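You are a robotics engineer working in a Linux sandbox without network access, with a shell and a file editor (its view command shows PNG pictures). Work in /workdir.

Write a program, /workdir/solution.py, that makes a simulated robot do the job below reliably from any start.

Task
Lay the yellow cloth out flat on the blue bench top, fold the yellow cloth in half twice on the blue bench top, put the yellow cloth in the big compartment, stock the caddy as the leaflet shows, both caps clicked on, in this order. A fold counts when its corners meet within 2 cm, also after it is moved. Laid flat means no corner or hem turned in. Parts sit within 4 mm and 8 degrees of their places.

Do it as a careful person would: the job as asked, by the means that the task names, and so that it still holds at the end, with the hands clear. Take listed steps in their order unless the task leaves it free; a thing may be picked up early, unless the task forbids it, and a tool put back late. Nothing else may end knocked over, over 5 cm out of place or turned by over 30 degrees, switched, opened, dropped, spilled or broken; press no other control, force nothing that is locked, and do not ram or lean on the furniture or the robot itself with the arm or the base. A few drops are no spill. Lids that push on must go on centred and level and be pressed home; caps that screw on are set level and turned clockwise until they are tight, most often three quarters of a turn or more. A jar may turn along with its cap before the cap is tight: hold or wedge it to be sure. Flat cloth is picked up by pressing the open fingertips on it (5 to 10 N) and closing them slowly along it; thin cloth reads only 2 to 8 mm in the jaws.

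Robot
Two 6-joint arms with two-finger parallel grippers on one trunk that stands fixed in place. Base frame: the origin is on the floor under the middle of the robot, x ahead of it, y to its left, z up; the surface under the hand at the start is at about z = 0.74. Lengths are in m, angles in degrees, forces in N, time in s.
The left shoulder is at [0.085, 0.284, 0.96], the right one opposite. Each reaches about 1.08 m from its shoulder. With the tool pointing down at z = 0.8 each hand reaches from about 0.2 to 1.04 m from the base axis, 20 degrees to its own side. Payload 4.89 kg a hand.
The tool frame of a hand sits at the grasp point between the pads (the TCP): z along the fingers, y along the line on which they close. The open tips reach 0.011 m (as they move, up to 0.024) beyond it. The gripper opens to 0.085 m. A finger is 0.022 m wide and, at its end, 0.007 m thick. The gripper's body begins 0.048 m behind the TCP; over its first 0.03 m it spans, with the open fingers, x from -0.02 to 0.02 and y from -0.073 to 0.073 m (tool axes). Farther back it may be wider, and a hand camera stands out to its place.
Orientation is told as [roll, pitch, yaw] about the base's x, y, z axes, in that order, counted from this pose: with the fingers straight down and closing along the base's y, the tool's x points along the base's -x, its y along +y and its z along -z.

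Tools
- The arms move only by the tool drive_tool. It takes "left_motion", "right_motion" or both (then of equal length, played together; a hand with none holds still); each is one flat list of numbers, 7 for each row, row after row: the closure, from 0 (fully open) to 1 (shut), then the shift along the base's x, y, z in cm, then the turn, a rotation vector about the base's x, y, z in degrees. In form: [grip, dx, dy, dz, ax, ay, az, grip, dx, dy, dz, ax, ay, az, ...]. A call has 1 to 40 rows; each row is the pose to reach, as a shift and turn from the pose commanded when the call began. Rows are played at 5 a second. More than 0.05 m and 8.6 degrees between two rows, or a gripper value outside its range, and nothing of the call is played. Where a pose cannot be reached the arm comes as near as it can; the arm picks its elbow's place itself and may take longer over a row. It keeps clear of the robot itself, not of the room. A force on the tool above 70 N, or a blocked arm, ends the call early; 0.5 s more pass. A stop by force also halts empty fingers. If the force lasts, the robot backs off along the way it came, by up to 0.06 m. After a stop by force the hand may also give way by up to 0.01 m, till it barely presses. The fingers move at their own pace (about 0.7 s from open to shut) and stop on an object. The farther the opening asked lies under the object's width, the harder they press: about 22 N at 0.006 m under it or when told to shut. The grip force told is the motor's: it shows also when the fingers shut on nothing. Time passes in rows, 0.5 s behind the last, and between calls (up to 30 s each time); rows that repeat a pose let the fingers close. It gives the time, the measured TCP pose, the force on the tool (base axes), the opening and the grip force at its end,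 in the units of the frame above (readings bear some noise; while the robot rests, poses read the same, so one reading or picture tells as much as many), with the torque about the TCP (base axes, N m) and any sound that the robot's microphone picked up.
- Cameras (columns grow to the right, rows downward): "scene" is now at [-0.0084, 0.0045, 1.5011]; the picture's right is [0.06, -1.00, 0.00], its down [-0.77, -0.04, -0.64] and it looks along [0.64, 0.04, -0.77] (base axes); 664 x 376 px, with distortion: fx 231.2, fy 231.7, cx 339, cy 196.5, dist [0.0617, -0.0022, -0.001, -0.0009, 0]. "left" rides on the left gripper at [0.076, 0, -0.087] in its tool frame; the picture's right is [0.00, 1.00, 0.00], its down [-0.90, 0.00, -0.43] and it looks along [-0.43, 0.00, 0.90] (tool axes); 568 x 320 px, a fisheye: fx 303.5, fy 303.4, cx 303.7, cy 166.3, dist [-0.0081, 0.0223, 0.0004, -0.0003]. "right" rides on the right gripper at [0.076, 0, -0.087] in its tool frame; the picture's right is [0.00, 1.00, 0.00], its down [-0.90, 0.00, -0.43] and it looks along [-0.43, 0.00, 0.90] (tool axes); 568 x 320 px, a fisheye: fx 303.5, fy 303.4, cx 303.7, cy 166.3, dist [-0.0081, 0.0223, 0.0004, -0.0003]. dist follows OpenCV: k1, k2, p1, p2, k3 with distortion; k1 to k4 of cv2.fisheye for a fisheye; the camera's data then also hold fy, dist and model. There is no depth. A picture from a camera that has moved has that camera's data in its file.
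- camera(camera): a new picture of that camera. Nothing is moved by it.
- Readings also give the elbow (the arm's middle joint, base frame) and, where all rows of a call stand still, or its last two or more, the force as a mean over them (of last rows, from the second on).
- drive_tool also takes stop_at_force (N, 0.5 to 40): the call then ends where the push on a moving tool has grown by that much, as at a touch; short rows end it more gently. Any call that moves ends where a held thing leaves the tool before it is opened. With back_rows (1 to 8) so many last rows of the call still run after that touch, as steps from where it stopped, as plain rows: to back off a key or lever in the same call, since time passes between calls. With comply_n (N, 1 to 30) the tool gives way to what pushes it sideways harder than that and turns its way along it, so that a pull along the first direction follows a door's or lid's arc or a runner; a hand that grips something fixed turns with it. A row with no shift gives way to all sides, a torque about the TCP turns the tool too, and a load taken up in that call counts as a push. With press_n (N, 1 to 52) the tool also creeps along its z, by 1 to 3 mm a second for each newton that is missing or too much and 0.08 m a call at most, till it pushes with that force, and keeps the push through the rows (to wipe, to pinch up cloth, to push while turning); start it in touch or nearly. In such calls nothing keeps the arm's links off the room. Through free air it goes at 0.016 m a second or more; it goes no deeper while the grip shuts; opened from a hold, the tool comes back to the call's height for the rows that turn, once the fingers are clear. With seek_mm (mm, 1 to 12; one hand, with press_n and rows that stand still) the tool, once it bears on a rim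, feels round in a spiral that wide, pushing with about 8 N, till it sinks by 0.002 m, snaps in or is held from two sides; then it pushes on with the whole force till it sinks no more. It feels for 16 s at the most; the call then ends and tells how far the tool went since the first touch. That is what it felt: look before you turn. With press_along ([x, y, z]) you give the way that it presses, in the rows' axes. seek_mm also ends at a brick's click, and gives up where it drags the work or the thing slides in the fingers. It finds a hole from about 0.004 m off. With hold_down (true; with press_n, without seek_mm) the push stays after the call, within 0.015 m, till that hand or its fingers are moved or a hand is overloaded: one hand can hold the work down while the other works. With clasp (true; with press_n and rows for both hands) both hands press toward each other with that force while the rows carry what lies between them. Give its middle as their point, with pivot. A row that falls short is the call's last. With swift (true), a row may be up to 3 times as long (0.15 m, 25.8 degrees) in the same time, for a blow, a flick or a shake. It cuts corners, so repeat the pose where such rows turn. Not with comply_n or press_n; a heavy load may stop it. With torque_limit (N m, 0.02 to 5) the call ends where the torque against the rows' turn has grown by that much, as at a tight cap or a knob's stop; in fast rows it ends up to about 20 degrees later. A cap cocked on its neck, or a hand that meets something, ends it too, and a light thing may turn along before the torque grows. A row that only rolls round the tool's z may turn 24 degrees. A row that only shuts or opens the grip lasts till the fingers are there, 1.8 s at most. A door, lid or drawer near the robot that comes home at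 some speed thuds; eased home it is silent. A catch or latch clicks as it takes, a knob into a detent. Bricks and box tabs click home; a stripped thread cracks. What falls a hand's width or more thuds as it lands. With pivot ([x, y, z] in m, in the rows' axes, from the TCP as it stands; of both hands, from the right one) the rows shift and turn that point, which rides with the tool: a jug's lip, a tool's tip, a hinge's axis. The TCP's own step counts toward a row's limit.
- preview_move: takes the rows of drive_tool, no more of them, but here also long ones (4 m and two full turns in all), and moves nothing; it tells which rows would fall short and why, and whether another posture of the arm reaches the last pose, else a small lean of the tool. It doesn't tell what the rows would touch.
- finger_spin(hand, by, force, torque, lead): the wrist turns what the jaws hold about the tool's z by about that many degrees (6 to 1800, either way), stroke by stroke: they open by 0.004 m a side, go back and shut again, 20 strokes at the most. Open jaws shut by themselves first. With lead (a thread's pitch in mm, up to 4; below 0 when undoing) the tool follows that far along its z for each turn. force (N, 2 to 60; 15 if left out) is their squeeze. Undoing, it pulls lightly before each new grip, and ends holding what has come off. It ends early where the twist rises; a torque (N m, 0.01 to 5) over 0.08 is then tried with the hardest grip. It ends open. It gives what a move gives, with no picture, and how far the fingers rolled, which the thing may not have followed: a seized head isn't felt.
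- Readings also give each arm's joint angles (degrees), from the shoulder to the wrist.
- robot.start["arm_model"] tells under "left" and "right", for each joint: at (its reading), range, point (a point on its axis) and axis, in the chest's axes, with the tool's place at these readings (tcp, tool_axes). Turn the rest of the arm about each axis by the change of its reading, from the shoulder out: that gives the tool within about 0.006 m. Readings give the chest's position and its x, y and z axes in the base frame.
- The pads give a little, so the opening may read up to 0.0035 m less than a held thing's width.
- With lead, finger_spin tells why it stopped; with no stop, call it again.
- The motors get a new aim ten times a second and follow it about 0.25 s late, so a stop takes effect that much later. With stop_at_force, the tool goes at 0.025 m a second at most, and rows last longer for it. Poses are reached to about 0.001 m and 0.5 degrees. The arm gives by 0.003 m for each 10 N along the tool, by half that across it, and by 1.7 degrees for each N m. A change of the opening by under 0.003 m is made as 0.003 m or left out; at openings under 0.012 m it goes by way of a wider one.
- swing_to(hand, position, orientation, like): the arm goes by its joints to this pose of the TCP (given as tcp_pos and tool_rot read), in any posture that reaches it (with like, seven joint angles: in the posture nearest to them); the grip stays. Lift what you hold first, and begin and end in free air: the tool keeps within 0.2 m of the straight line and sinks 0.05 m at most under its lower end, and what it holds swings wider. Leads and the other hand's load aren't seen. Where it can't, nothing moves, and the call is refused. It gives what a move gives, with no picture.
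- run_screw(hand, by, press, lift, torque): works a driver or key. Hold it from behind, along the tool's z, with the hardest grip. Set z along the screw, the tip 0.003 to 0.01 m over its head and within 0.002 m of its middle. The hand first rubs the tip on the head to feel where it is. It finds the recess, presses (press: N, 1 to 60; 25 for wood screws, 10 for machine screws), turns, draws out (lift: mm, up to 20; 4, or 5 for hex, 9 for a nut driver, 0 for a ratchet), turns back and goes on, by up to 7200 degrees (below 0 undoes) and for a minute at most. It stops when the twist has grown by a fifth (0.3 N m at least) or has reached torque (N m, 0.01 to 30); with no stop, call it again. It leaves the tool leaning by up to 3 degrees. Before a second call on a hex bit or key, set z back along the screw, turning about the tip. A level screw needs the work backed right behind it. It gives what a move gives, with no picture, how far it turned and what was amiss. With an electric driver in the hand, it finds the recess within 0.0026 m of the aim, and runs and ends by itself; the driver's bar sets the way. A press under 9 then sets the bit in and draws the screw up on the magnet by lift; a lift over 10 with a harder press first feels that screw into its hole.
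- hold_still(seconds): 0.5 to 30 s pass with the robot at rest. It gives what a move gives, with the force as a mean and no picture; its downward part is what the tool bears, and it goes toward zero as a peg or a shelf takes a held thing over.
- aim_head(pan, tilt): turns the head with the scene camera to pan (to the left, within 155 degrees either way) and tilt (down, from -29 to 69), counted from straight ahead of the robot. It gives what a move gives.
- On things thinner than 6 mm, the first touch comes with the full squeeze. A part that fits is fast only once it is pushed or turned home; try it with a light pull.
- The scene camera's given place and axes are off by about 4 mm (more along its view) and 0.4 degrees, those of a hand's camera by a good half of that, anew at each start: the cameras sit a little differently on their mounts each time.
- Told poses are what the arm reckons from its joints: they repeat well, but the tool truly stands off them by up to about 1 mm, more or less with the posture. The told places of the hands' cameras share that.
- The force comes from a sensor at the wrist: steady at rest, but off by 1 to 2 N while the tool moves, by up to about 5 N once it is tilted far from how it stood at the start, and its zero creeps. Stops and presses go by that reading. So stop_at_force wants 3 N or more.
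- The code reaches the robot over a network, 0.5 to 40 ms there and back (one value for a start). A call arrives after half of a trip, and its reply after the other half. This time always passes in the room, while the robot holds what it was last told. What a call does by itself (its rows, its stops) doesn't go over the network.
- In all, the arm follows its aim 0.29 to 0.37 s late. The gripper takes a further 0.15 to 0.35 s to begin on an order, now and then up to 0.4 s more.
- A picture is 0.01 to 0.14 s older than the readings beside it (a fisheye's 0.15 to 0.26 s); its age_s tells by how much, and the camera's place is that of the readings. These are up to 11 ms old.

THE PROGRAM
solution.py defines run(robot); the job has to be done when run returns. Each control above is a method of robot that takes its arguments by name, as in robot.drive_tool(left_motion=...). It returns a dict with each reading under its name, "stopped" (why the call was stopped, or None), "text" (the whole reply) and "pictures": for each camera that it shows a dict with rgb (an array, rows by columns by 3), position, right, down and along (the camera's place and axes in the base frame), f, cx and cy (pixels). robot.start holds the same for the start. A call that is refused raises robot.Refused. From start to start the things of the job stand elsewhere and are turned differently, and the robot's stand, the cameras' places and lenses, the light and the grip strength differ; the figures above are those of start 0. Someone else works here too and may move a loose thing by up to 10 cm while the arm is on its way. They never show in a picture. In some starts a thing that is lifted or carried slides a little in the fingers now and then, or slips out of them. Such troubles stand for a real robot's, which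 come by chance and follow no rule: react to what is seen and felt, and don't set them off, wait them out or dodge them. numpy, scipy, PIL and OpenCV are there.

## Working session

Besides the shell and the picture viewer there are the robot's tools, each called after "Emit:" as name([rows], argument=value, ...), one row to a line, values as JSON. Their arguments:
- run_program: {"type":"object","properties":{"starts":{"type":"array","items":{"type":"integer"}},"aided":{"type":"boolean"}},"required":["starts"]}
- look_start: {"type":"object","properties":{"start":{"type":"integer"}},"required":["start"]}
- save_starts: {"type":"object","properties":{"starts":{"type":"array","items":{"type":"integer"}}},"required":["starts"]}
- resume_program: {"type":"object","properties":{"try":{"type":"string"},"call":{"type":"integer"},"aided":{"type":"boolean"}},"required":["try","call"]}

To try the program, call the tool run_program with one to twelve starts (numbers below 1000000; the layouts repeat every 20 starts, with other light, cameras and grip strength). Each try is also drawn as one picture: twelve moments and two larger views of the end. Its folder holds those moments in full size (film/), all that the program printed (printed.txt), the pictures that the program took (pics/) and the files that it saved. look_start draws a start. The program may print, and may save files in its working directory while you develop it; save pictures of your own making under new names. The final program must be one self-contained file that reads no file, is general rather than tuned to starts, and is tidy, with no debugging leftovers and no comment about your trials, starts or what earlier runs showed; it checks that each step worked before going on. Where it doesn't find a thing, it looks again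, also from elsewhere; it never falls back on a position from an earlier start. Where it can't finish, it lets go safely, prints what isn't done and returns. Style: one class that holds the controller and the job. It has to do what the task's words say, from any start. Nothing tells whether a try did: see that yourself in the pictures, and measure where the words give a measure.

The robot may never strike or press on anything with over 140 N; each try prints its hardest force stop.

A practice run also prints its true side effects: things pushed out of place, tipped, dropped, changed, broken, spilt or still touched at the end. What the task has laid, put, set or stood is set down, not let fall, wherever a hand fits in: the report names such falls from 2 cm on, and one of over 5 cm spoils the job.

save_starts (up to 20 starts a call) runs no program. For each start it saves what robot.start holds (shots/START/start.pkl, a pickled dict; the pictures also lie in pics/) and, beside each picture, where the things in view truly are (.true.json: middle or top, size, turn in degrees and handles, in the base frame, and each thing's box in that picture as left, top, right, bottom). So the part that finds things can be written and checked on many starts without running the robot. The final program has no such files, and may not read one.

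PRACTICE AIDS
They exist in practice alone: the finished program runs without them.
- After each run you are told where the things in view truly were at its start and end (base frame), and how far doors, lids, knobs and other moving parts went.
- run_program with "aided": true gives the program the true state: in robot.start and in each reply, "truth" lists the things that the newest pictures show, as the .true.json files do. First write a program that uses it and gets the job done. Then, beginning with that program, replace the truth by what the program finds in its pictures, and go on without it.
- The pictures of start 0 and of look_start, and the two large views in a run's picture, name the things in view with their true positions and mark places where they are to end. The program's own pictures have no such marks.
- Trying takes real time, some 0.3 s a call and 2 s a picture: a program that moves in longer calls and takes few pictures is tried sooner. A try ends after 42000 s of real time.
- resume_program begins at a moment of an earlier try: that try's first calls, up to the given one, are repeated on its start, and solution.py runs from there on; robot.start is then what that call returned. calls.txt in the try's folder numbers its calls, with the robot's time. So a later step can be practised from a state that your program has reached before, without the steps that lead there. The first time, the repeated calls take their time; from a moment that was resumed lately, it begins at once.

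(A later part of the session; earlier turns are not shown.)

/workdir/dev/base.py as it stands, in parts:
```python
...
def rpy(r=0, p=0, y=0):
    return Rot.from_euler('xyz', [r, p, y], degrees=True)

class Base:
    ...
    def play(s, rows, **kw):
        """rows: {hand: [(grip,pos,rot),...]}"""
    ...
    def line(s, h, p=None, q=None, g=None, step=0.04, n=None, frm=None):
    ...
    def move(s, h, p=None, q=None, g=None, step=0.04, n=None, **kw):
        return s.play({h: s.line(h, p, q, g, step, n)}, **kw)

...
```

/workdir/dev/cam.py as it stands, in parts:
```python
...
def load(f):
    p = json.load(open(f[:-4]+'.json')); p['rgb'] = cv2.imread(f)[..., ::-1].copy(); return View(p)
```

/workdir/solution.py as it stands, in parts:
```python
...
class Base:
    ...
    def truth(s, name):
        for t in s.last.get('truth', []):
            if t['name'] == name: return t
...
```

View /workdir/tmp/a.png

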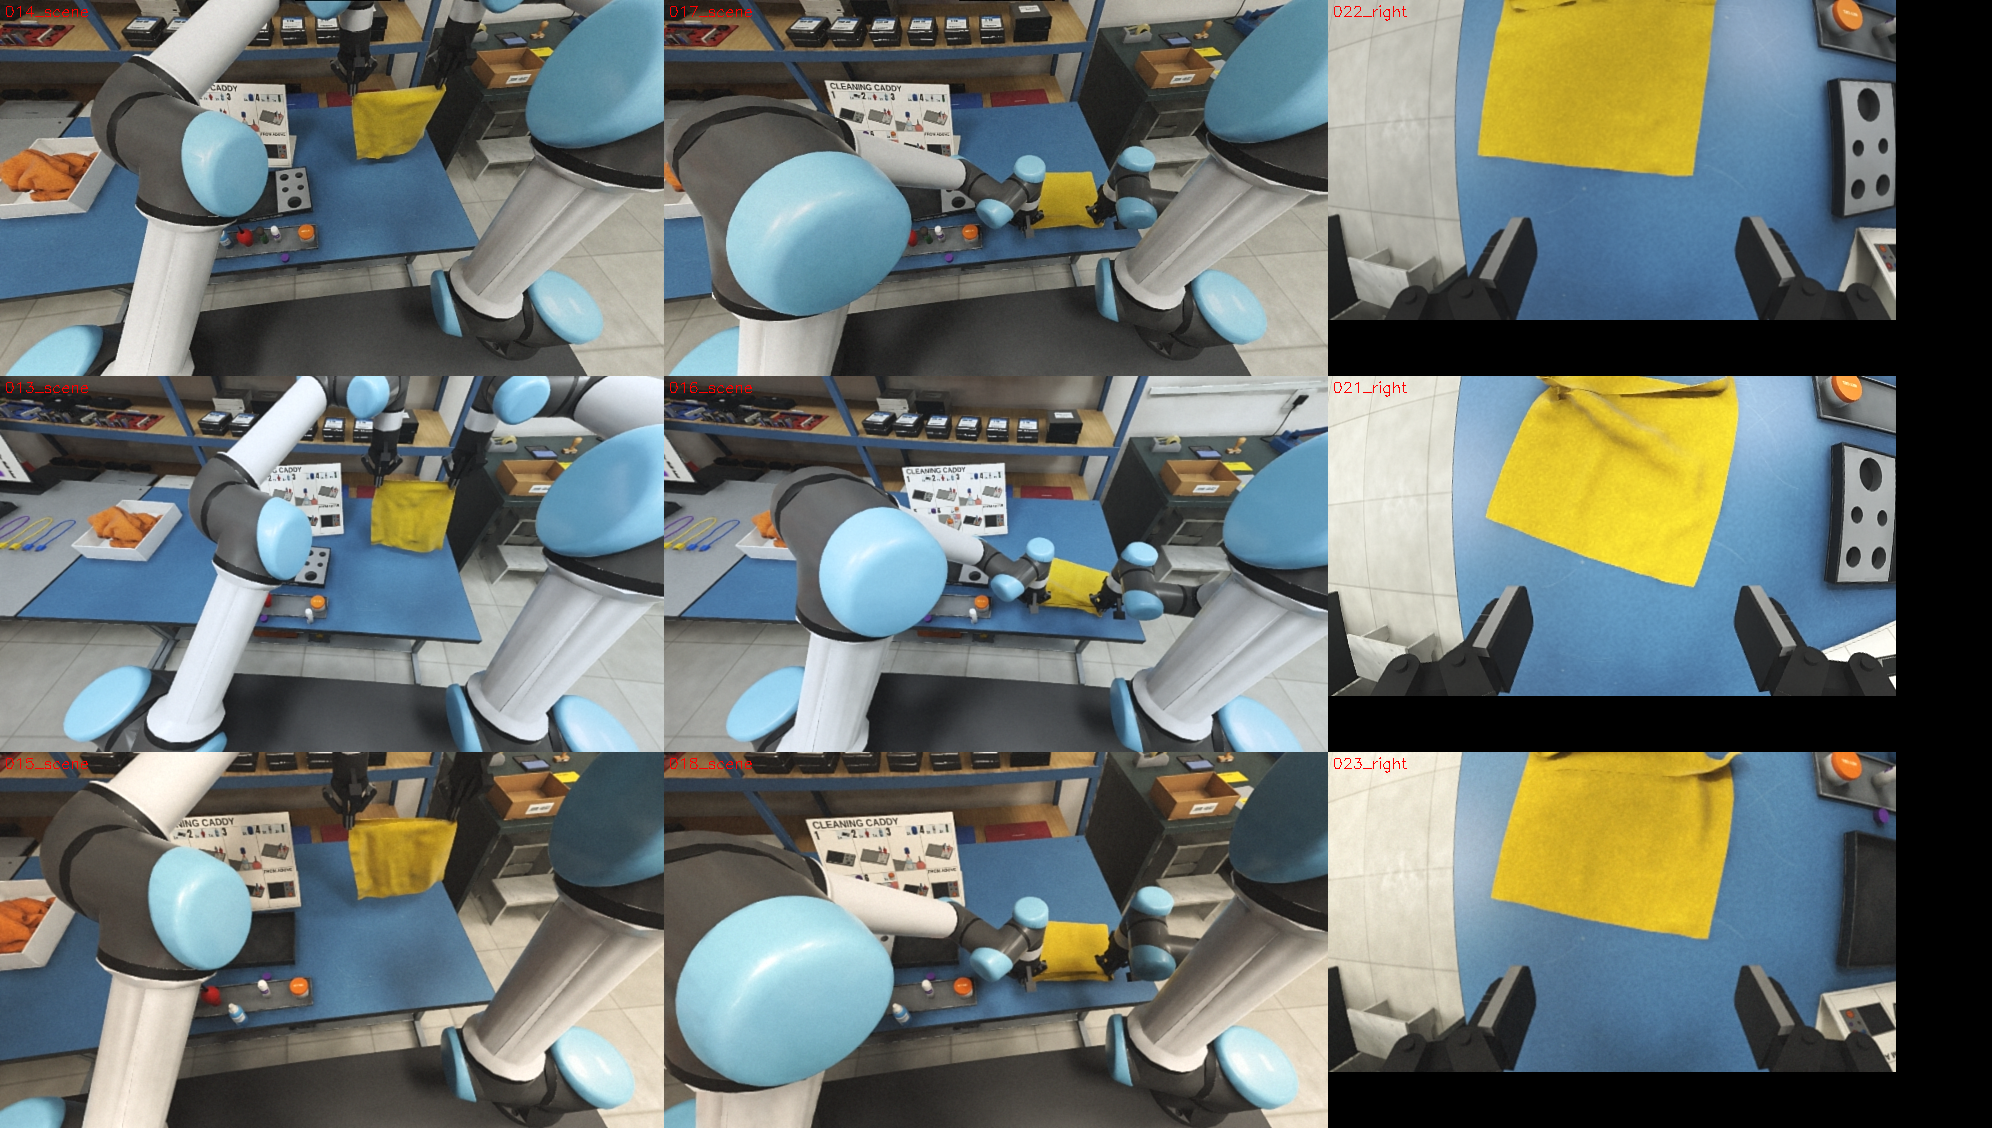

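```bash
cd /workdir
cat > dev/e4.py <<'EOF'
import os
def tx(b,tag):
    print(tag,b.last['stopped'],[l for l in b.last['text'].split('\n') if not l.startswith(('chest','head','right_e','left_e','left_j','right_j','left_ft','right_ft','left_g','right_g','left_w','right_w'))],[k for k in b.last if k not in K0])
def both(b,L,R,step=0.04,g=None,n=1,**kw):
    m=max(n,len(b.line('left',*L,g,step)),len(b.line('right',*R,g,step)))
    return b.play({'left':b.line('left',*L,g,step,m),'right':b.line('right',*R,g,step,m)},**kw)
def run(robot):
    global K0
    K0=set(robot.start)
    b=Base(robot); print(os.getcwd(), os.listdir('.'))
    tx(b,'start')
    c=np.array([0.7,-0.3,1.1]); e=np.array([0,1.,0]); I=rpy()
    both(b,(c+e*0.1,I),(c-e*0.1,I)); tx(b,'up')
    b.move('right',[1.2,-0.6,1.1]); tx(b,'far')
    b.move('right',[0.8,-0.6,1.1]); tx(b,'back')
    r=robot.preview_move(right_motion=[1,60,0,0,0,0,0, 1,0,0,0,0,0,0]); print(r)
EOF
cat dev/base.py dev/e4.py > solution.py
```

```text
(no output)
```

Emit:
resume_program(try="runs/004_start11", call=7)

```text
start 11: the program ran to its end; ended at 25 s after 4 calls; force stops 0; side effects: care cloth is still touched; picture: runs/005_start11/film.png
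truly, at the start (base frame, m): yellow cloth middle [0.639, -0.174, 0.759], its own corners [[0.544, -0.226, 0.741], [0.643, -0.189, 0.741], [0.718, -0.05, 0.741], [0.657, -0.254, 0.741]], 28% lying open; blue bench top top [0.73, 0.22, 0.74], turned -90.0 degrees; big compartment top [0.604, 0.211, 0.748], turned -94.0 degrees; cleaning caddy middle [0.599, 0.152, 0.756], turned -94.0 degrees; spray bottle middle [0.395, 0.265, 0.794], turned -80.0 degrees; dust puffer middle [0.418, 0.192, 0.8], turned -90.0 degrees; gel pot middle [0.419, 0.017, 0.766], turned -169.0 degrees; key brush middle [0.413, 0.13, 0.785], turned -49.0 degrees; swab tube middle [0.361, 0.049, 0.779], turned -46.0 degrees; spray cap middle [0.361, 0.199, 0.752], turned 162.0 degrees; swab tube cap middle [0.361, -0.003, 0.748], turned -14.0 degrees; caddy leaflet middle [0.85, 0.16, 0.873], turned -84.0 degrees; stock tray middle [0.418, 0.15, 0.746], turned -90.0 degrees
truly, at the end (base frame, m): yellow cloth middle [0.708, -0.17, 0.834], its own corners [[0.594, -0.191, 0.742], [0.729, -0.144, 0.742], [0.699, -0.158, 1.014], [0.73, -0.107, 0.786]], 14% lying open; blue bench top top [0.73, 0.22, 0.74], turned -90.0 degrees; big compartment top [0.604, 0.211, 0.748], turned -94.0 degrees; cleaning caddy middle [0.599, 0.152, 0.756], turned -94.0 degrees; spray bottle middle [0.395, 0.265, 0.794], turned -80.0 degrees; dust puffer middle [0.418, 0.192, 0.8], turned -90.0 degrees; gel pot middle [0.419, 0.017, 0.766], turned -169.0 degrees; key brush middle [0.413, 0.13, 0.785], turned -49.0 degrees; swab tube middle [0.361, 0.049, 0.779], turned -46.0 degrees; spray cap middle [0.361, 0.199, 0.752], turned 162.0 degrees; swab tube cap middle [0.361, -0.003, 0.748], turned -14.0 degrees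; caddy leaflet middle [0.85, 0.16, 0.873], turned -84.0 degrees
/workdir/runs/005_start11 ['.link', 'solution.py', 'printed.txt']
start stopped in row 4 (right hand): the held thing left the tool; the commanded pose is now the measured one ['t: 18.0', 'left_tcp_pos: [0.715, -0.065, 0.8773]', 'left_tool_rot: [-0.2, 0.1, -11.3]', 'left_finger_gap: 0.0016', 'right_tcp_pos: [0.6657, -0.2415, 0.8758]', 'right_tool_rot: [0.0, -0.1, -37.1]', 'right_finger_gap: 0.0', "left joints allow a turn about the tool's z of: [190.0, -160.0]", "right joints allow a turn about the tool's z of: [130.0, -210.0]", 'stopped in row 4 (right hand): the held thing left the tool; the commanded pose is now the measured one'] []
up None ['t: 19.8', 'left_tcp_pos: [0.7035, -0.1587, 1.0318]', 'left_tool_rot: [0.0, -0.1, -3.5]', 'left_finger_gap: 0.0016', 'left hand out of reach, approached as far as the arm can: row 5 (row 5: joint 3 at its end (1 is at the shoulder); short by 0.005 m and 0.0 degrees)', 'right_tcp_pos: [0.6903, -0.3549, 1.0358]', 'right_tool_rot: [0.1, -0.1, -10.8]', 'right_finger_gap: 0.0', "left joints allow a turn about the tool's z of: [200.0, -140.0]", "right joints allow a turn about the tool's z of: [170.0, -180.0]"] ['left hand out of reach, approached as far as the arm can']
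far None ['t: 22.2', 'left_tcp_pos: [0.704, -0.1583, 1.0319]', 'left_tool_rot: [0.0, -0.1, -3.5]', 'left_finger_gap: 0.0016', 'right_tcp_pos: [0.9238, -0.4487, 1.0352]', 'right_tool_rot: [0.1, -0.2, -10.8]', 'right_finger_gap: 0.0', 'right hand out of reach, approached as far as the arm can: row 7 (row 7: joint 3 at its end (1 is at the shoulder); short by 0.018 m and 0.0 degrees)', "right joints allow a turn about the tool's z of: [170.0, -170.0]"] ['right hand out of reach, approached as far as the arm can']
back None ['t: 25.2', 'left_tcp_pos: [0.7037, -0.1583, 1.032]', 'left_tool_rot: [0.0, -0.1, -3.5]', 'left_finger_gap: 0.0016', 'right_tcp_pos: [0.5237, -0.4489, 1.0352]', 'right_tool_rot: [0.1, -0.3, -10.8]', 'right_finger_gap: 0.0', "right joints allow a turn about the tool's z of: [180.0, -160.0]"] []
{'stopped': None, 'text': 'right hand would fall short: row 1, 2 (row 1: joint 3 at its end (1 is at the shoulder); short by 0.199 m and 0.0 degrees; another posture of the arm reaches the last pose)', 'right hand would fall short': 'row 1, 2 (row 1: joint 3 at its end (1 is at the shoulder); short by 0.199 m and 0.0 degrees; another posture of the arm reaches the last pose)', 'pictures': {}}
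```

```bash
cd /workdir; cat $(ls -d runs/* | tail -1)/printed.txt | cut -c1-1200 | head -4
```

```text
/workdir/runs/005_start11 ['.link', 'solution.py', 'printed.txt']
start stopped in row 4 (right hand): the held thing left the tool; the commanded pose is now the measured one ['t: 18.0', 'left_tcp_pos: [0.715, -0.065, 0.8773]', 'left_tool_rot: [-0.2, 0.1, -11.3]', 'left_finger_gap: 0.0016', 'right_tcp_pos: [0.6657, -0.2415, 0.8758]', 'right_tool_rot: [0.0, -0.1, -37.1]', 'right_finger_gap: 0.0', "left joints allow a turn about the tool's z of: [190.0, -160.0]", "right joints allow a turn about the tool's z of: [130.0, -210.0]", 'stopped in row 4 (right hand): the held thing left the tool; the commanded pose is now the measured one'] []
up None ['t: 19.8', 'left_tcp_pos: [0.7035, -0.1587, 1.0318]', 'left_tool_rot: [0.0, -0.1, -3.5]', 'left_finger_gap: 0.0016', 'left hand out of reach, approached as far as the arm can: row 5 (row 5: joint 3 at its end (1 is at the shoulder); short by 0.005 m and 0.0 degrees)', 'right_tcp_pos: [0.6903, -0.3549, 1.0358]', 'right_tool_rot: [0.1, -0.1, -10.8]', 'right_finger_gap: 0.0', "left joints allow a turn about the tool's z of: [200.0, -140.0]", "right joints allow a turn about the tool's z of: [170.0, -180.0]"] ['left hand out of reach, approached as far as the arm can']
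far None ['t: 22.2', 'left_tcp_pos: [0.704, -0.1583, 1.0319]', 'left_tool_rot: [0.0, -0.1, -3.5]', 'left_finger_gap: 0.0016', 'right_tcp_pos: [0.9238, -0.4487, 1.0352]', 'right_tool_rot: [0.1, -0.2, -10.8]', 'right_finger_gap: 0.0', 'right hand out of reach, approached as far as the arm can: row 7 (row 7: joint 3 at its end (1 is at the shoulder); short by 0.018 m and 0.0 degrees)', "right joints allow a turn about the tool's z of: [170.0, -170.0]"] ['right hand out of reach, approached as far as the arm can']
```

```bash
cd /workdir
python3 - <<'EOF'
import pickle,numpy as np
from scipy.spatial.transform import Rotation as Rot
for i in range(0,20,2):
    d=pickle.load(open(f'/workdir/shots/{i}/start.pkl','rb'))
    for h in ('left','right'):
        p=d['pictures'][h]
        print(i,h[0],np.round(p['position']-d[h+'_tcp_pos'],4),np.round(p['along'],3),p['f'],p['cx'],p['cy'],p['rgb'].shape,end=' | ')
    print(d['pictures']['scene']['f'],d['pictures']['scene']['position'])
EOF
```

```text
0 l [-0.0762 -0.0008  0.0874] [ 0.429 -0.001 -0.903] 303.5 303.7 166.3 (320, 568, 3) | 0 r [-0.0755 -0.0019  0.0868] [ 0.429 -0.    -0.903] 303.5 303.7 166.3 (320, 568, 3) | 231.2 [-0.0084  0.0045  1.5011]
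2 l [-0.0758  0.0006  0.0874] [ 0.43  -0.    -0.903] 303.5 303.7 166.3 (320, 568, 3) | 2 r [-0.0762  0.0013  0.0867] [ 0.431  0.001 -0.902] 303.5 303.7 166.3 (320, 568, 3) | 240.5 [-5.1000e-03  9.0000e-04  1.5059e+00]
4 l [-0.075   0.0005  0.0874] [ 0.431 -0.001 -0.902] 303.5 303.7 166.3 (320, 568, 3) | 4 r [-0.0754  0.002   0.087 ] [ 0.431 -0.001 -0.902] 303.5 303.7 166.3 (320, 568, 3) | 304.6 [-0.0138 -0.0193  1.497 ]
6 l [-0.0758 -0.0009  0.0874] [ 0.431  0.001 -0.902] 303.5 303.7 166.3 (320, 568, 3) | 6 r [-0.0756 -0.0017  0.0869] [ 0.432  0.002 -0.902] 303.5 303.7 166.3 (320, 568, 3) | 267.7 [-0.0123 -0.0114  1.4967]
8 l [-0.0752  0.0001  0.0871] [ 0.43  -0.001 -0.903] 303.5 303.7 166.3 (320, 568, 3) | 8 r [-0.0748  0.0012  0.0865] [ 0.431 -0.002 -0.902] 303.5 303.7 166.3 (320, 568, 3) | 252.3 [-0.0093 -0.015   1.5017]
10 l [-0.0764  0.0003  0.0875] [ 0.43   0.    -0.903] 303.5 303.7 166.3 (320, 568, 3) | 10 r [-0.0774 -0.0002  0.0869] [ 0.429  0.    -0.903] 303.5 303.7 166.3 (320, 568, 3) | 246.8 [-0.0128 -0.0083  1.4956]
12 l [-0.0762 -0.0005  0.0875] [ 0.43   0.001 -0.903] 303.5 303.7 166.3 (320, 568, 3) | 12 r [-0.0766 -0.0014  0.0869] [ 0.431  0.001 -0.902] 303.5 303.7 166.3 (320, 568, 3) | 234.8 [-0.0104 -0.0142  1.5   ]
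14 l [-0.0752 -0.0002  0.0869] [ 0.43  -0.001 -0.903] 303.5 303.7 166.3 (320, 568, 3) | 14 r [-0.0745 -0.0002  0.0869] [ 0.429 -0.    -0.903] 303.5 303.7 166.3 (320, 568, 3) | 267.5 [-0.0126 -0.0212  1.4992]
16 l [-0.0758 -0.0007  0.0876] [ 0.43  -0.    -0.903] 303.5 303.7 166.3 (320, 568, 3) | 16 r [-0.0751 -0.0012  0.0869] [ 0.43   0.001 -0.903] 303.5 303.7 166.3 (320, 568, 3) | 226.0 [-0.0117  0.013   1.4979]
18 l [-0.076   0.0008  0.0872] [ 0.432 -0.    -0.902] 303.5 303.7 166.3 (320, 568, 3) | 18 r [-0.0771  0.0009  0.0867] [ 0.432 -0.    -0.902] 303.5 303.7 166.3 (320, 568, 3) | 284.6 [-0.0065 -0.0016  1.5037]
```

```bash
cd /workdir; mkdir -p src; cat > src/00_head.py <<'EOF'
"""Lay out, fold and stow the yellow cloth, then stock the cleaning caddy."""
import itertools
import math
from types import SimpleNamespace

import cv2
import numpy as np
from scipy import ndimage, optimize
from scipy.spatial.transform import Rotation

HANDS = ("left", "right")
UP = np.array([0.0, 0.0, 1.0])
BENCH_Z = 0.74

# The robot.
ARM_BASE = {"left": np.array([0.06, 0.42, 0.96]), "right": np.array([0.06, -0.42, 0.96])}
ARM_LENGTH, WRIST_ASIDE, WRIST_LINK, TOOL_LENGTH = 0.817, 0.134, 0.1, 0.242
FULL_OPENING = 0.085
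TIP = 0.024                                      # shut fingertips beyond the TCP
CAMERA_AT = np.array([-0.076, 0.0, 0.087])       # from the TCP of a hand that points down
CAMERA_TILT = 25.4

# The cloth.
CLOTH = 0.295
EOF
cat > src/10_geom.py <<'EOF'


# ---------------------------------------------------------------- geometry

def unit(v):
    v = np.asarray(v, float)
    return v / (np.linalg.norm(v, axis=-1, keepdims=True) + 1e-12)


def dist(a, b):
    return float(np.linalg.norm(np.asarray(a, float) - b))


def xyz(xy, z):
    return np.array([xy[0], xy[1], z], float)


def heading(v):
    return math.degrees(math.atan2(v[1], v[0]))


def way(degrees):
    return np.array([math.cos(math.radians(degrees)), math.sin(math.radians(degrees))])


def across(v):
    """The plane vector v turned a quarter to the left."""
    return np.array([-v[1], v[0]])


def wrap(degrees, period=360.0):
    return (degrees + period / 2) % period - period / 2


def yawed(degrees):
    return Rotation.from_euler("z", degrees, degrees=True)


def leaned(rot, toward, degrees):
    """rot, tipped so that the fingers point by so many degrees toward a direction in the plane."""
    axis = np.cross(-UP, xyz(unit(toward[:2]), 0))
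    return Rotation.from_rotvec(axis * degrees, degrees=True) * rot


def closure(opening):
    return float(np.clip(1 - opening / FULL_OPENING, 0, 1))


def arm_slack(hand, pos, rot):
    """How far the arm is from being stretched out with the tool at this pose."""
    fingers = rot.apply(-UP)
    wrist = pos - TOOL_LENGTH * fingers - ARM_BASE[hand]
    radius = max(np.hypot(*wrist[:2]), WRIST_ASIDE + 1e-3)
    side = 1 if hand == "left" else -1
    ahead = way(heading(wrist) + side * math.degrees(math.asin(WRIST_ASIDE / radius)))
    normal = xyz(across(ahead), 0)
    joint = wrist + side * WRIST_ASIDE * normal - WRIST_LINK * unit(np.cross(fingers, normal))
    return ARM_LENGTH - float(np.linalg.norm(joint))


def within_reach(hand, pos, rot, toward=None, slack=0.015):
    """rot, leaned away from the arm's base (or toward a direction) as little as the reach needs."""
    toward = pos - ARM_BASE[hand] if toward is None else toward
    for degrees in range(0, 60, 2):
        if arm_slack(hand, pos, leaned(rot, toward, degrees)) >= slack:
            break
    return leaned(rot, toward, degrees)


# ---------------------------------------------------------------- cameras

def make_view(picture):
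    u, _, vt = np.linalg.svd(np.array([picture["right"], picture["down"], picture["along"]], float))
    return SimpleNamespace(
        rgb=np.asarray(picture["rgb"], np.float32), origin=np.array(picture["position"], float),
        axes=u @ vt, focal=np.array([picture["f"], picture.get("fy", picture["f"])], float),
        centre=np.array([picture["cx"], picture["cy"]], float),
        dist=np.r_[np.array(picture.get("dist", []), float), np.zeros(5)][:5],
        fisheye=picture.get("model") == "fisheye")


def project(view, points):
    x, y, z = np.moveaxis((np.asarray(points, float) - view.origin) @ view.axes.T, -1, 0)
    k = view.dist
    if view.fisheye:
        r = np.hypot(x, y) + 1e-12
        angle = np.arctan2(r, z)
        scale = angle * np.polyval([k[3], k[2], k[1], k[0], 1], angle ** 2) / r
        u, v = x * scale, y * scale
    else:
        x, y = x / np.maximum(z, 1e-3), y / np.maximum(z, 1e-3)
        r2 = np.minimum(x * x + y * y, 9.0)
        scale = np.polyval([k[4], k[1], k[0], 1], r2)
        u = x * scale + 2 * k[2] * x * y + k[3] * (r2 + 2 * x * x)
        v = y * scale + 2 * k[3] * x * y + k[2] * (r2 + 2 * y * y)
    return np.stack([u, v], -1) * view.focal + view.centre


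def make_grid(centre, half, step):
    """A map of a level plane: rows run along x, columns along y."""
    half = np.broadcast_to(np.asarray(half, float), 2)
    shape = tuple(int(n) for n in np.round(2 * half / step))
    corner = np.asarray(centre[:2], float) - half + step / 2
    return SimpleNamespace(corner=corner, step=step, shape=shape,
                           xy=corner + step * np.moveaxis(np.indices(shape), 0, -1))


def read_map(grid, image, xy, outside=0.0):
    cells = (np.asarray(xy, float) - grid.corner) / grid.step
    values = ndimage.map_coordinates(np.asarray(image, np.float32), cells.reshape(-1, 2).T, order=1, cval=outside)
    return values.reshape(cells.shape[:-1])


def from_above(view, grid, z=BENCH_Z):
    """The picture redrawn on a level plane; black where the camera doesn't see it."""
    uv = project(view, np.dstack([grid.xy, np.full(grid.shape, z)])).astype(np.float32)
    inside = ((uv >= 1) & (uv <= np.array(view.rgb.shape[1::-1]) - 2)).all(-1)
    return cv2.remap(view.rgb, uv[..., 0], uv[..., 1], cv2.INTER_LINEAR) * inside[..., None]


def blobs(mask, least=1):
    """The connected parts of a mask, largest first."""
    labels, count = ndimage.label(mask)
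    sizes = np.bincount(labels.ravel(), minlength=count + 1)[1:]
    return [labels == k + 1 for k in np.argsort(-sizes) if sizes[k] >= least]


def disc(radius):
    radius = int(round(radius))
    return cv2.getStructuringElement(cv2.MORPH_ELLIPSE, (2 * radius + 1, 2 * radius + 1))


def grown(mask, radius):
    return cv2.dilate(mask.astype(np.uint8), disc(radius)) > 0


def shrunk(mask, radius):
    return cv2.erode(mask.astype(np.uint8), disc(radius)) > 0
EOF
cat > src/20_clothvis.py <<'EOF'


# ---------------------------------------------------------------- seeing the cloth

def yellowness(rgb):
    """Above 0 on yellow, about 0 on grey and below 0 on blue, whatever the brightness."""
    r, g, b = np.moveaxis(rgb, -1, 0)
    return (np.minimum(r, g) - b) / (r + g + b + 30)


def is_bench(rgb):
    r, g, b = np.moveaxis(rgb, -1, 0)
    return ((b - r) / (r + g + b + 30) > 0.055) & (g > r) & (b > 25)


def cloth_mask(rgb, step):
    """The cloth in a picture from above with cells of this size."""
    smooth = cv2.GaussianBlur(rgb, (0, 0), max(0.5, 0.0008 / step))
    yellow = yellowness(smooth)
    hue = smooth[..., 1] / (smooth[..., 0] + 1)
    parts = [m for m in blobs((yellow > 0.17) & (hue > 0.55), 0.0006 / step ** 2) if np.median(hue[m]) > 0.62]
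    if not parts:
        return np.zeros(yellow.shape, bool)
    main = max(parts, key=lambda m: m.sum() * min(np.median(hue[m]) - 0.6, 0.1))
    near = grown(main, max(1, 0.003 / step))
    return ndimage.binary_fill_holes(main | (near & (yellow > 0.09)))


def outline(grid, mask):
    """The mask's outer edge, anticlockwise, with a point every millimetre."""
    found = cv2.findContours(mask.astype(np.uint8), cv2.RETR_EXTERNAL, cv2.CHAIN_APPROX_NONE)[0]
    edge = max(found, key=len)[:, 0, ::-1] * grid.step + grid.corner
    edge = ndimage.gaussian_filter1d(edge, 1.0, axis=0, mode="wrap")
    if np.sum(edge[:, 0] * np.roll(edge[:, 1], -1) - edge[:, 1] * np.roll(edge[:, 0], -1)) < 0:
        edge = edge[::-1]
    edge = np.vstack([edge, edge[:1]])
    run = np.r_[0, np.cumsum(np.linalg.norm(np.diff(edge, axis=0), axis=1))]
    marks = np.arange(0, run[-1], 0.001)
    return np.stack([np.interp(marks, run, edge[:, k]) for k in range(2)], -1)


def fit_line(points):
    """A line through the points: a point on it, its direction (first to last) and the worst miss."""
    middle = points.mean(0)
    direction = np.linalg.eigh((points - middle).T @ (points - middle))[1][:, 1]
    direction = direction * np.sign(direction @ (points[-1] - points[0]) + 1e-12)
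    return middle, direction, float(np.abs((points - middle) @ across(direction)).max())


def crossing(p, u, q, v):
    return p + u * ((q - p) @ across(v)) / (u @ across(v) + 1e-12)


def outline_corners(edge, bench):
    """The pointed places of an outline. bench(points) tells where the bare bench shows."""
    count, span = len(edge), 10
    back, forth = unit(np.roll(edge, span, 0) - edge), unit(np.roll(edge, -span, 0) - edge)
    angle = np.degrees(np.arctan2(forth[:, 0] * back[:, 1] - forth[:, 1] * back[:, 0], (back * forth).sum(1))) % 360
    outside = edge + 0.005 * unit((np.roll(edge, -2, 0) - np.roll(edge, 2, 0)) @ [[0, -1], [1, 0]])
    free = bench(outside) > 0.5
    corners = []
    for i in np.flatnonzero((angle < 140) & (angle <= ndimage.minimum_filter1d(angle, 17, mode="wrap"))):
        if free[(i + np.arange(-9, 10)) % count].mean() < 0.75:
            continue
        arms = []
        for side in (1, -1):
            points = edge[(i + side * np.arange(3, min(320, count // 2))) % count]
            length = 9
            while length + 3 < len(points) and fit_line(points[:length + 3])[2] < 0.001 + 0.012 * length / 1000:
                length += 3
            arms.append((*fit_line(points[:min(length, 24)])[:2], (length + 3) / 1000))
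        (p, u, long_u), (q, v, long_v) = arms
        opening = math.degrees(math.atan2(across(u) @ v, u @ v)) % 360
        tip = crossing(p, u, q, v) if 25 < opening < 155 else edge[i]
        blunt = float(np.linalg.norm(edge[(i + np.arange(-6, 7)) % count] - tip, axis=1).min())
        corners.append(SimpleNamespace(
            at=tip if blunt < 0.004 else edge[i], inward=unit(u + v), sides=(u, v), angle=opening, blunt=blunt,
            lengths=(long_u, long_v), height=None))
    return corners


def picture_corners(view, grid):
    """The cloth's mask, the bare bench and the outline's corners as one picture shows them on the bench."""
    top = from_above(view, grid)
    mask, bench = cloth_mask(top, grid.step), is_bench(cv2.GaussianBlur(top, (0, 0), 1.0))
    corners = outline_corners(outline(grid, mask), lambda p: read_map(grid, bench, p)) if mask.any() else []
    return mask, bench & ~mask, corners


def sight_lines_meet(first, p, second, q):
    """Where the lines from two cameras to points of the bench come closest, and how close."""
    u, v = unit(xyz(p, BENCH_Z) - first.origin), unit(xyz(q, BENCH_Z) - second.origin)
    s, t = np.linalg.lstsq(np.stack([u, -v], 1), second.origin - first.origin, rcond=None)[0]
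    a, b = first.origin + s * u, second.origin + t * v
    return (a + b) / 2, dist(a, b)


def see_cloth(views, centre):
    """The cloth's footprint and pointed places, with their heights, from two pictures."""
    grid = make_grid(centre, 0.3, 0.001)
    (mask_a, bench_a, corners_a), (mask_b, bench_b, corners_b) = (picture_corners(v, grid) for v in views)
    parts = blobs((mask_a | mask_b) & ~bench_a & ~bench_b, 1500)
    if not parts:
        return None
    pairs = []
    for a, b in itertools.product(corners_a, corners_b):
        point, miss = sight_lines_meet(views[0], a.at, views[1], b.at)
        height = point[2] - BENCH_Z
        if miss < 0.004 and -0.008 < height < 0.06 and a.inward @ b.inward > 0.75:
            pairs.append((miss + 0.05 * abs(height), a, b, point))
    corners, used = [], set()
    for _, a, b, point in sorted(pairs, key=lambda pair: pair[0]):
        if id(a) not in used and id(b) not in used:
            used |= {id(a), id(b)}
            corners.append(SimpleNamespace(
                at=point[:2], height=point[2] - BENCH_Z, inward=unit(a.inward + b.inward),
                sides=tuple(unit(np.add(a.sides, b.sides))), angle=(a.angle + b.angle) / 2,
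                blunt=(a.blunt + b.blunt) / 2, lengths=np.maximum(a.lengths, b.lengths),
                change=abs(a.angle - b.angle)))
    mask = parts[0]
    return SimpleNamespace(grid=grid, mask=mask, bench=bench_a | bench_b, corners=corners, views=views,
                           area=mask.sum() * grid.step ** 2, centre=grid.xy[mask].mean(0), edge=outline(grid, mask))


def true_corner_odds(corner):
    """Near 1 for a pointed place that looks like one of the cloth's own corners, lying free and flat."""
    square = math.exp(-((corner.angle - 90) / 22) ** 2 - (corner.change / 25) ** 2)
    low = 1 / (1 + (max(corner.height - 0.004, 0) / 0.014) ** 2)
    sharp = 1 / (1 + (max(corner.blunt - 0.0018, 0) / 0.0012) ** 2)
    roomy = min(1.0, 0.4 + min(corner.lengths) / 0.04)
    return square * low * sharp * roomy
EOF
cat > src/40_motion.py <<'EOF'


class CaddyJob:
    """The controller of both arms and the job that they do."""

    def __init__(self, robot):
        self.robot = robot
        self.reading = robot.start
        self.pos, self.rot = {}, {}
        self.grip = {hand: closure(self.gap(hand)) if self.gap(hand) > 0.01 else 1.0 for hand in HANDS}
        for hand in HANDS:
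            self.adopt_measured_pose(hand)
        self.free_grid = make_grid((0.7, -0.1), (0.55, 0.7), 0.004)
        self.free = np.zeros(self.free_grid.shape, bool)

    # ------------------------------------------------------------ readings

    def gap(self, hand):
        return self.reading[hand + "_finger_gap"]

    def force(self, hand):
        return np.array(self.reading[hand + "_wrist_force"], float)

    def measured(self, hand):
        return (np.array(self.reading[hand + "_tcp_pos"], float),
                Rotation.from_euler("xyz", self.reading[hand + "_tool_rot"], degrees=True))

    def adopt_measured_pose(self, hand):
        """Take the commanded pose from the readings, allowing for how the arm gives under a push."""
        pos, self.rot[hand] = self.measured(hand)
        force, fingers = self.force(hand), self.rot[hand].apply(-UP)
        give = 0.00015 * (force + fingers * (force @ fingers))
        self.pos[hand] = pos - give if np.linalg.norm(force) > 2.5 else pos

    def look(self, camera):
        return make_view(self.robot.camera(camera=camera)["pictures"][camera])

    # ------------------------------------------------------------ moving

    def drive(self, rows, **options):
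        """Play rows of (closure, position, rotation) for one or both hands; tells if all were played."""
        count = max(map(len, rows.values()))
        for first in range(0, count, 40):
            motions = {}
            for hand, poses in rows.items():
                poses = (poses + poses[-1:] * count)[first:min(first + 40, count)]
                motions[hand + "_motion"] = [
                    float(number) for grip, pos, rot in poses
                    for number in (grip, *(100 * (pos - self.pos[hand])),
                                   *(rot * self.rot[hand].inv()).as_rotvec(degrees=True))]
                self.grip[hand], self.pos[hand], self.rot[hand] = poses[-1]
            self.reading = self.robot.drive_tool(**motions, **options)
            cut_short = bool(self.reading["stopped"])
            for hand in rows:
                pos, rot = self.measured(hand)
                off, turned = dist(pos, self.pos[hand]), math.degrees((rot * self.rot[hand].inv()).magnitude())
                loaded = np.linalg.norm(self.force(hand)) > 2.5
                cut_short |= "press_n" not in options and (off > 0.008 + 0.01 * loaded or turned > 4)
                cut_short |= "approached as far as" in self.reading["text"]
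                if cut_short or "press_n" in options or (not loaded and (off > 0.0015 or turned > 0.8)):
                    self.adopt_measured_pose(hand)
            if cut_short:
                for hand in rows:
                    self.adopt_measured_pose(hand)
                return False
        return True

    def rows_through(self, stations, step=0.04):
        """Rows that lead the hands together through stations, each {hand: (position, rotation, closure)}."""
        now = {hand: (self.pos[hand], self.rot[hand], self.grip[hand]) for hand in set().union(*stations)}
        rows = {hand: [] for hand in now}
        for station in stations:
            goal = {hand: tuple(old if new is None else new
                                for old, new in itertools.zip_longest(now[hand], station.get(hand, ())))
                    for hand in now}
            turn = {hand: (goal[hand][1] * now[hand][1].inv()).as_rotvec(degrees=True) for hand in now}
            count = max(math.ceil(max(dist(goal[hand][0], now[hand][0]) / step, np.linalg.norm(turn[hand]) / 8, 0.5))
                        for hand in now)
            for hand, share in itertools.product(now, np.arange(1, count + 1) / count):
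                rows[hand].append((goal[hand][2], now[hand][0] + share * (goal[hand][0] - now[hand][0]),
                                   Rotation.from_rotvec(share * turn[hand], degrees=True) * now[hand][1]))
            now = goal
        return rows

    def follow(self, *stations, step=0.04, **options):
        """Lead the hands through stations; tells if they got to the last one."""
        return self.drive(self.rows_through(stations, step), **options)

    def move(self, hand, pos=None, rot=None, grip=None, **options):
        return self.follow({hand: (pos, rot, grip)}, **options)

    def yaw_of(self, hand):
        return heading(self.rot[hand].apply([0, 1, 0])) - 90

    def travel(self, goals, height):
        """Take the hands up to a safe height, across and down to {hand: (position, rotation, closure)}."""
        def level(hand, pos, rot):
            pos = xyz(pos, max(pos[2], height))
            return pos, within_reach(hand, pos, rot)

        stations = [{hand: level(hand, self.pos[hand], self.rot[hand]) for hand in goals}]
        first = {hand: wrap(self.yaw_of(hand)) for hand in goals}
        last = {hand: wrap(heading(goal[1].apply([0, 1, 0])) - 90) for hand, goal in goals.items()}
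        halfway = {}
        for hand, goal in goals.items():
            start, end = stations[0][hand], level(hand, *goal[:2])
            lean = (start[1] * yawed(-first[hand])).as_rotvec() + (end[1] * yawed(-last[hand])).as_rotvec()
            rot = Rotation.from_rotvec(lean / 2) * yawed((first[hand] + last[hand]) / 2)
            halfway[hand] = (*level(hand, (start[0] + end[0]) / 2, rot), *goal[2:])
        stations += [halfway, {hand: level(hand, *goal[:2]) for hand, goal in goals.items()}, goals]
        return self.follow(*stations)
EOF
cat > src/50_cloth.py <<'EOF'

    # ------------------------------------------------------------ looking at the cloth

    def note_free_bench(self, view):
        top = cv2.GaussianBlur(from_above(view, self.free_grid), (0, 0), 0.6)
        self.free |= is_bench(top) | grown(cloth_mask(top, self.free_grid.step), 2)

    def spot_cloth(self, view):
        """The cloth's middle and breadth, roughly, in one picture."""
        mask = cloth_mask(from_above(view, self.free_grid, BENCH_Z + 0.01), self.free_grid.step)
        if not mask.any():
            return None
        points = self.free_grid.xy[mask]
        return (points.min(0) + points.max(0)) / 2, float(np.ptp(points, axis=0).max())

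    def park_left(self):
        return np.array([0.45, 0.25, 1.08]), yawed(0), 0.0

    def survey_cloth(self, centre, breadth):
        """Two pictures from straight above, side by side, with the left hand out of the way."""
        height = float(np.clip(1.5 * breadth, 0.32, 0.5))
        rot = leaned(yawed(-90), way(90), CAMERA_TILT)
        views = []
        for aside in (-0.16, 0.16):
            camera = xyz(centre + height * np.array([aside, -0.14]), BENCH_Z + height)
            goals = {"right": (camera - rot.apply(CAMERA_AT), rot, 0.0)}
            if not views:
                goals["left"] = self.park_left()
            self.travel(goals, 0.92)
            views.append(self.look("right"))
            self.note_free_bench(views[-1])
        return see_cloth(views, centre)

    def work_centre(self):
        """The middle of a free square of bench for the cloth, as handy for the left arm as can be."""
        grid = self.free_grid
        free = ndimage.binary_closing(self.free, iterations=2)
        room = ndimage.distance_transform_cdt(np.pad(free, 1), "chessboard")[1:-1, 1:-1] * grid.step
        shortfall = np.maximum(CLOTH / 2 + 0.055 - room, 0)
        cost = np.linalg.norm(grid.xy - [0.3, 0.05], axis=-1) + 10 * shortfall + (grid.xy[..., 1] > 0.05)
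        return grid.xy[np.unravel_index(np.argmin(cost), cost.shape)]

    # ------------------------------------------------------------ handling the cloth

    def pinch(self, grasps):
        """Press each hand on the cloth at {hand: (point, yaw, opening)} and shut it."""
        hover = {hand: (xyz(at, BENCH_Z + 0.08), yawed(yaw), closure(opening))
                 for hand, (at, yaw, opening) in grasps.items()}
        self.travel(hover, 0.93)
        self.follow({hand: (xyz(at, BENCH_Z + TIP + 0.012),) for hand, (at, _, _) in grasps.items()})
        self.follow({hand: (xyz(at, BENCH_Z + TIP + 0.003),) for hand, (at, _, _) in grasps.items()}, step=0.005)
        self.drive({hand: [(closure(opening), self.pos[hand], self.rot[hand])
                           for opening in (wide, wide, (wide + 0.015) / 2, 0.015, 0, 0)]
                    for hand, (_, _, wide) in grasps.items()}, press_n=7)
        self.follow({hand: (self.pos[hand] + 0.03 * UP,) for hand in grasps}, step=0.015)
        return all(self.gap(hand) > 0.0007 for hand in grasps)

    def pull_taut(self, widest):
        """Draw the hands apart till the cloth between them is straight."""
        line = unit(self.pos["left"] - self.pos["right"])
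        more = widest - dist(self.pos["left"], self.pos["right"])
        self.follow({"left": (self.pos["left"] + line * more * 0.25,), "right": (self.pos["right"] - line * more * 0.75,)},
                    step=0.005, stop_at_force=3)
        tension = (self.force("right") - self.force("left")) @ line / 2
        slacken = line * (0.002 + 0.0005 * max(tension, 0))
        self.follow({"left": (self.pos["left"] - slacken,), "right": (self.pos["right"] + slacken,)})
        return dist(self.pos["left"], self.pos["right"])

    def pair_station(self, left, width, yaws, line=(0.0, -1.0, 0.0)):
        """Both hands, a width apart from the left one on, each leaning as far as its reach needs."""
        station = {}
        for hand, tip in zip(HANDS, (left, left + width * np.array(line))):
            rot = within_reach(hand, tip + TIP * UP, yawed(yaws[hand]), slack=0.02)
            station[hand] = (tip + TIP * rot.apply(UP), rot)
        return station

    def lay_down(self, left_end, width, yaws, forward, hang):
        """Lower the hanging cloth while drawing it along the bench, and let go."""
        travel = hang + 0.02
        path = [xyz(left_end - forward * travel * (1 - share), BENCH_Z + 0.008 + hang * (1 - share) ** 1.15)
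                for share in np.linspace(0, 1, 9)]
        self.follow(self.pair_station(path[0], width, yaws))
        self.follow(*(self.pair_station(tip, width, yaws) for tip in path[1:]), step=0.02)
        self.let_go(HANDS)

    def let_go(self, hands, opening=0.035):
        self.follow({hand: (None, None, closure(opening)) for hand in hands})
        self.follow({hand: (self.pos[hand] + 0.06 * UP,) for hand in hands}, step=0.02)
EOF
cat > src/90_main.py <<'EOF'


def run(robot):
    CaddyJob(robot).run()
EOF
cat > dev/tail.py <<'EOF'


# ================= DEV ONLY =================
import os, time, sys, pickle, traceback
START = int(os.getcwd().split('start')[-1]) if 'start' in os.getcwd() else 0
LOG = open('log.txt', 'w', buffering=1) if 'runs' in os.getcwd() else sys.stdout
def log(*a): print(*a, file=LOG)
def f3(v, n=3): return '[' + ' '.join(f'{x:.{n}f}' for x in np.ravel(v)) + ']'
class Proxy:
    def __init__(s, r):
        s.r = r; s.start = r.start; s.Refused = r.Refused; s.n = 0; s.truth = {}; s.keep(r.start); s.t0 = time.time(); s.npic = 0
    def keep(s, rep):
        for t in rep.get('truth', []) or []: s.truth[t['name']] = t
    def cloth(s):
        t = s.truth.get('yellow cloth')
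        if not t: return ''
        c = np.array(t['own_corners']); c[:, 2] -= 0.74
        return 'cloth ' + ''.join(f3(x * 1000, 0) for x in c) + f" open {t['lies_open']} top {1000*(t['top_z']-.74):.0f}"
    def __getattr__(s, name):
        def call(**kw):
            rep = getattr(s.r, name)(**kw); s.n += 1; s.keep(rep)
            who = sys._getframe(1); names = []
            while who:
                if who.f_code.co_name not in ('drive', 'follow', 'move', 'run', '<module>', 'look', '<listcomp>', '<genexpr>', 'exp') and 'solution' in who.f_code.co_filename: names.append(who.f_code.co_name)
                who = who.f_back
            tag = '<'.join(names[:2])
            if name == 'camera':
                s.npic += 1
                pickle.dump(dict(pic=rep['pictures'][kw['camera']], cam=kw['camera'], truth=dict(s.truth), tag=tag, reading=getattr(s,'last',None)), open(f'p{s.n:03d}.pkl', 'wb'))
                log(f'#{s.n} camera {kw["camera"]} {tag}')
            elif 't' in rep:
                s.last = {k: v for k, v in rep.items() if k not in ('pictures', 'truth', 'text')}
                hs = [h for h in HANDS if h + '_motion' in kw or kw.get('hand') == h] or list(HANDS)
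                extra = [f'{k}: {str(v)[:110]}' for k, v in rep.items() if k not in s.start and k not in ('truth', 'pictures')]
                log(f'#{s.n} t{rep["t"]} {tag}', *[f'{h[0].upper()}{f3(rep[h+"_tcp_pos"],4)}{f3(rep[h+"_tool_rot"],0)} F{f3(rep[h+"_wrist_force"],1)} g{1000*rep[h+"_finger_gap"]:.1f}/{rep[h+"_grasp_force"]:.0f}' for h in hs],
                    ('STOP ' + rep['stopped'][:90]) if rep['stopped'] else '', *extra)
                c = s.cloth()
                if c != getattr(s, 'lc', '') and getattr(s,'show',True): log('      ', c)
                s.lc = c
            return rep
        return call
def run(robot):
    p = Proxy(robot); job = CaddyJob(p)
    try: exp(job, p)
    except Exception: log(traceback.format_exc()); print(traceback.format_exc()[-600:])
    log('wall', round(time.time() - p.t0))
EOF
cat > build.sh <<'EOF'
#!/bin/sh
cd /workdir
cat src/*.py > solution.py
[ -n "$1" ] && cat dev/tail.py "$1" >> solution.py
python3 -m py_compile solution.py && echo built $(wc -l < solution.py) lines; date
EOF
chmod +x build.sh
cat > dev/x1.py <<'EOF'
def dump(c):
    log(f'SEEN area {c.area/CLOTH**2:.2f} centre {f3(c.centre)}')
    for k in c.corners: log(f'   corner {f3(k.at*1000,0)} h {k.height*1000:.0f} ang {k.angle:.0f} ch {k.change:.0f} blunt {k.blunt*1000:.1f} len {f3(np.array(k.lengths)*1000,0)} odds {true_corner_odds(k):.2f}')
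def exp(j, p):
    v = make_view(p.start['pictures']['scene']); j.note_free_bench(v)
    centre, breadth = j.spot_cloth(v)
    for it in range(4):
        c = j.survey_cloth(centre, breadth); dump(c); log(p.cloth())
        if it == 3: break
        wc = j.work_centre(); log('work', f3(wc))
        best = None
        for a, b in itertools.combinations(c.corners, 2):
            d = dist(a.at, b.at)
            if d < 0.15: continue
            s = (true_corner_odds(a) + 0.05) * (true_corner_odds(b) + 0.05)
            if d > 0.32: s *= 0.1
            line = unit(a.at - b.at)
            s *= 0.5 + 0.5 * abs(line[1])
            if best is None or s > best[0]: best = (s, a, b)
        _, a, b = best
        if (a.at - b.at) @ [-0.3, 1] < 0: a, b = b, a
        log('pick', f3(a.at), f3(b.at))
        bite = [0.020, 0.026, 0.032][START % 3]
        grasps = {}
        for h, k in zip(HANDS, (a, b)):
            yaw = wrap(heading(k.inward) - 90, 180)
            opening = bite + 0.005
            grasps[h] = (k.at + k.inward * (bite - opening / 2), yaw, opening)
        ok = j.pinch(grasps); log('pinched', ok, bite)
        if ok:
            fwd = np.array([-1.0, 0]) if (a.at + b.at)[0] / 2 < c.centre[0] - 0.05 or it == 0 else np.array([1.0, 0])
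            end = wc + fwd * (CLOTH / 2 - 0.015) + [0, CLOTH / 2 - 0.015]
            w = dist(j.pos['left'], j.pos['right'])
            turn = wrap(-90 - heading(b.at - a.at))
            yaws = {h: float(np.clip(grasps[h][1] + turn, -100, 100)) for h in HANDS}
            top = xyz(end - fwd * 0.30, BENCH_Z + 0.33)
            mid = {h: (j.pos[h] + 0.1 * UP, within_reach(h, j.pos[h] + 0.1 * UP, j.rot[h])) for h in HANDS}
            j.follow(mid, j.pair_station(top, min(w, 0.22) - 0.01, yaws))
            w = j.pull_taut(0.42); log('taut', w)
            j.look('scene')
            w = dist(*(j.pos[h] - TIP * j.rot[h].apply(UP) for h in HANDS))
            j.lay_down(end, w, yaws, fwd, 0.29)
            centre = end - fwd * 0.14 - [0, w / 2]; breadth = 0.33
        else:
            j.let_go(HANDS)
EOF
./build.sh dev/x1.py
cat > tmp/t1.py <<'EOF'
import sys,pickle,json; sys.path.insert(0,'/workdir'); sys.path.insert(0,'/workdir/dev')
from solution import *
print(arm_slack('left',np.array([0.7035,-0.1587,1.0318]),yawed(0)),arm_slack('right',np.array([0.9238, -0.4487, 1.0352]),yawed(0)))
for i in range(20):
    d=pickle.load(open(f'shots/{i}/start.pkl','rb'))
    j=CaddyJob(SimpleNamespace(start=d)); v=make_view(d['pictures']['scene']); j.note_free_bench(v)
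    T={t['name']:t for t in json.load(open(f'shots/{i}/pics/000_scene.true.json'))['things']}
    print(i,j.spot_cloth(v),T['yellow cloth']['centre'],j.work_centre()-np.array(T['blue bench top']['top'][:2])+[.39,.77])
EOF
python3 tmp/t1.py
```

```text
built 587 lines
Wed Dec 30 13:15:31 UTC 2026
-0.0006183719947524535 -0.0008440272774339341
0 (array([ 0.674, -0.162]), 0.236) [0.639, -0.17, 0.762] [0.202 0.312]
1 (array([ 0.576, -0.23 ]), 0.21600000000000003) [0.573, -0.243, 0.757] [0.194 0.322]
2 (array([ 0.754, -0.146]), 0.252) [0.731, -0.175, 0.762] [0.192 0.322]
3 (array([ 0.522, -0.138]), 0.244) [0.514, -0.145, 0.759] [0.186 0.322]
4 (array([ 0.622, -0.22 ]), 0.25199999999999995) [0.591, -0.251, 0.76] [0.2   0.322]
5 (array([ 0.648, -0.122]), 0.24) [0.621, -0.146, 0.76] [0.196 0.324]
6 (array([ 0.544, -0.12 ]), 0.22399999999999998) [0.535, -0.118, 0.761] [0.188 0.314]
7 (array([ 0.624, -0.302]), 0.24) [0.619, -0.31, 0.76] [0.19  0.314]
8 (array([ 0.638, -0.182]), 0.244) [0.631, -0.196, 0.758] [0.182 0.326]
9 (array([ 0.662, -0.25 ]), 0.252) [0.649, -0.271, 0.76] [0.186 0.314]
10 (array([ 0.584, -0.12 ]), 0.24800000000000005) [0.558, -0.147, 0.759] [0.194 0.322]
11 (array([ 0.65 , -0.138]), 0.252) [0.639, -0.174, 0.759] [0.184 0.332]
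12 (array([ 0.562, -0.258]), 0.23600000000000004) [0.554, -0.278, 0.761] [0.192 0.29 ]
13 (array([ 0.68 , -0.112]), 0.21600000000000008) [0.664, -0.112, 0.761] [0.202 0.296]
14 (array([ 0.6  , -0.196]), 0.23200000000000004) [0.586, -0.215, 0.761] [0.194 0.318]
15 (array([ 0.666, -0.182]), 0.268) [0.636, -0.206, 0.761] [0.196 0.324]
16 (array([0.554, 0.002]), 0.22000000000000003) [0.542, -0.01, 0.76] [0.192 0.322]
17 (array([ 0.456, -0.146]), 0.25599999999999995) [0.445, -0.169, 0.76] [0.19  0.326]
18 (array([ 0.668, -0.164]), 0.23199999999999998) [0.663, -0.188, 0.762] [0.186 0.326]
19 (array([ 0.57 , -0.124]), 0.25200000000000006) [0.546, -0.144, 0.758] [0.196 0.328]
```

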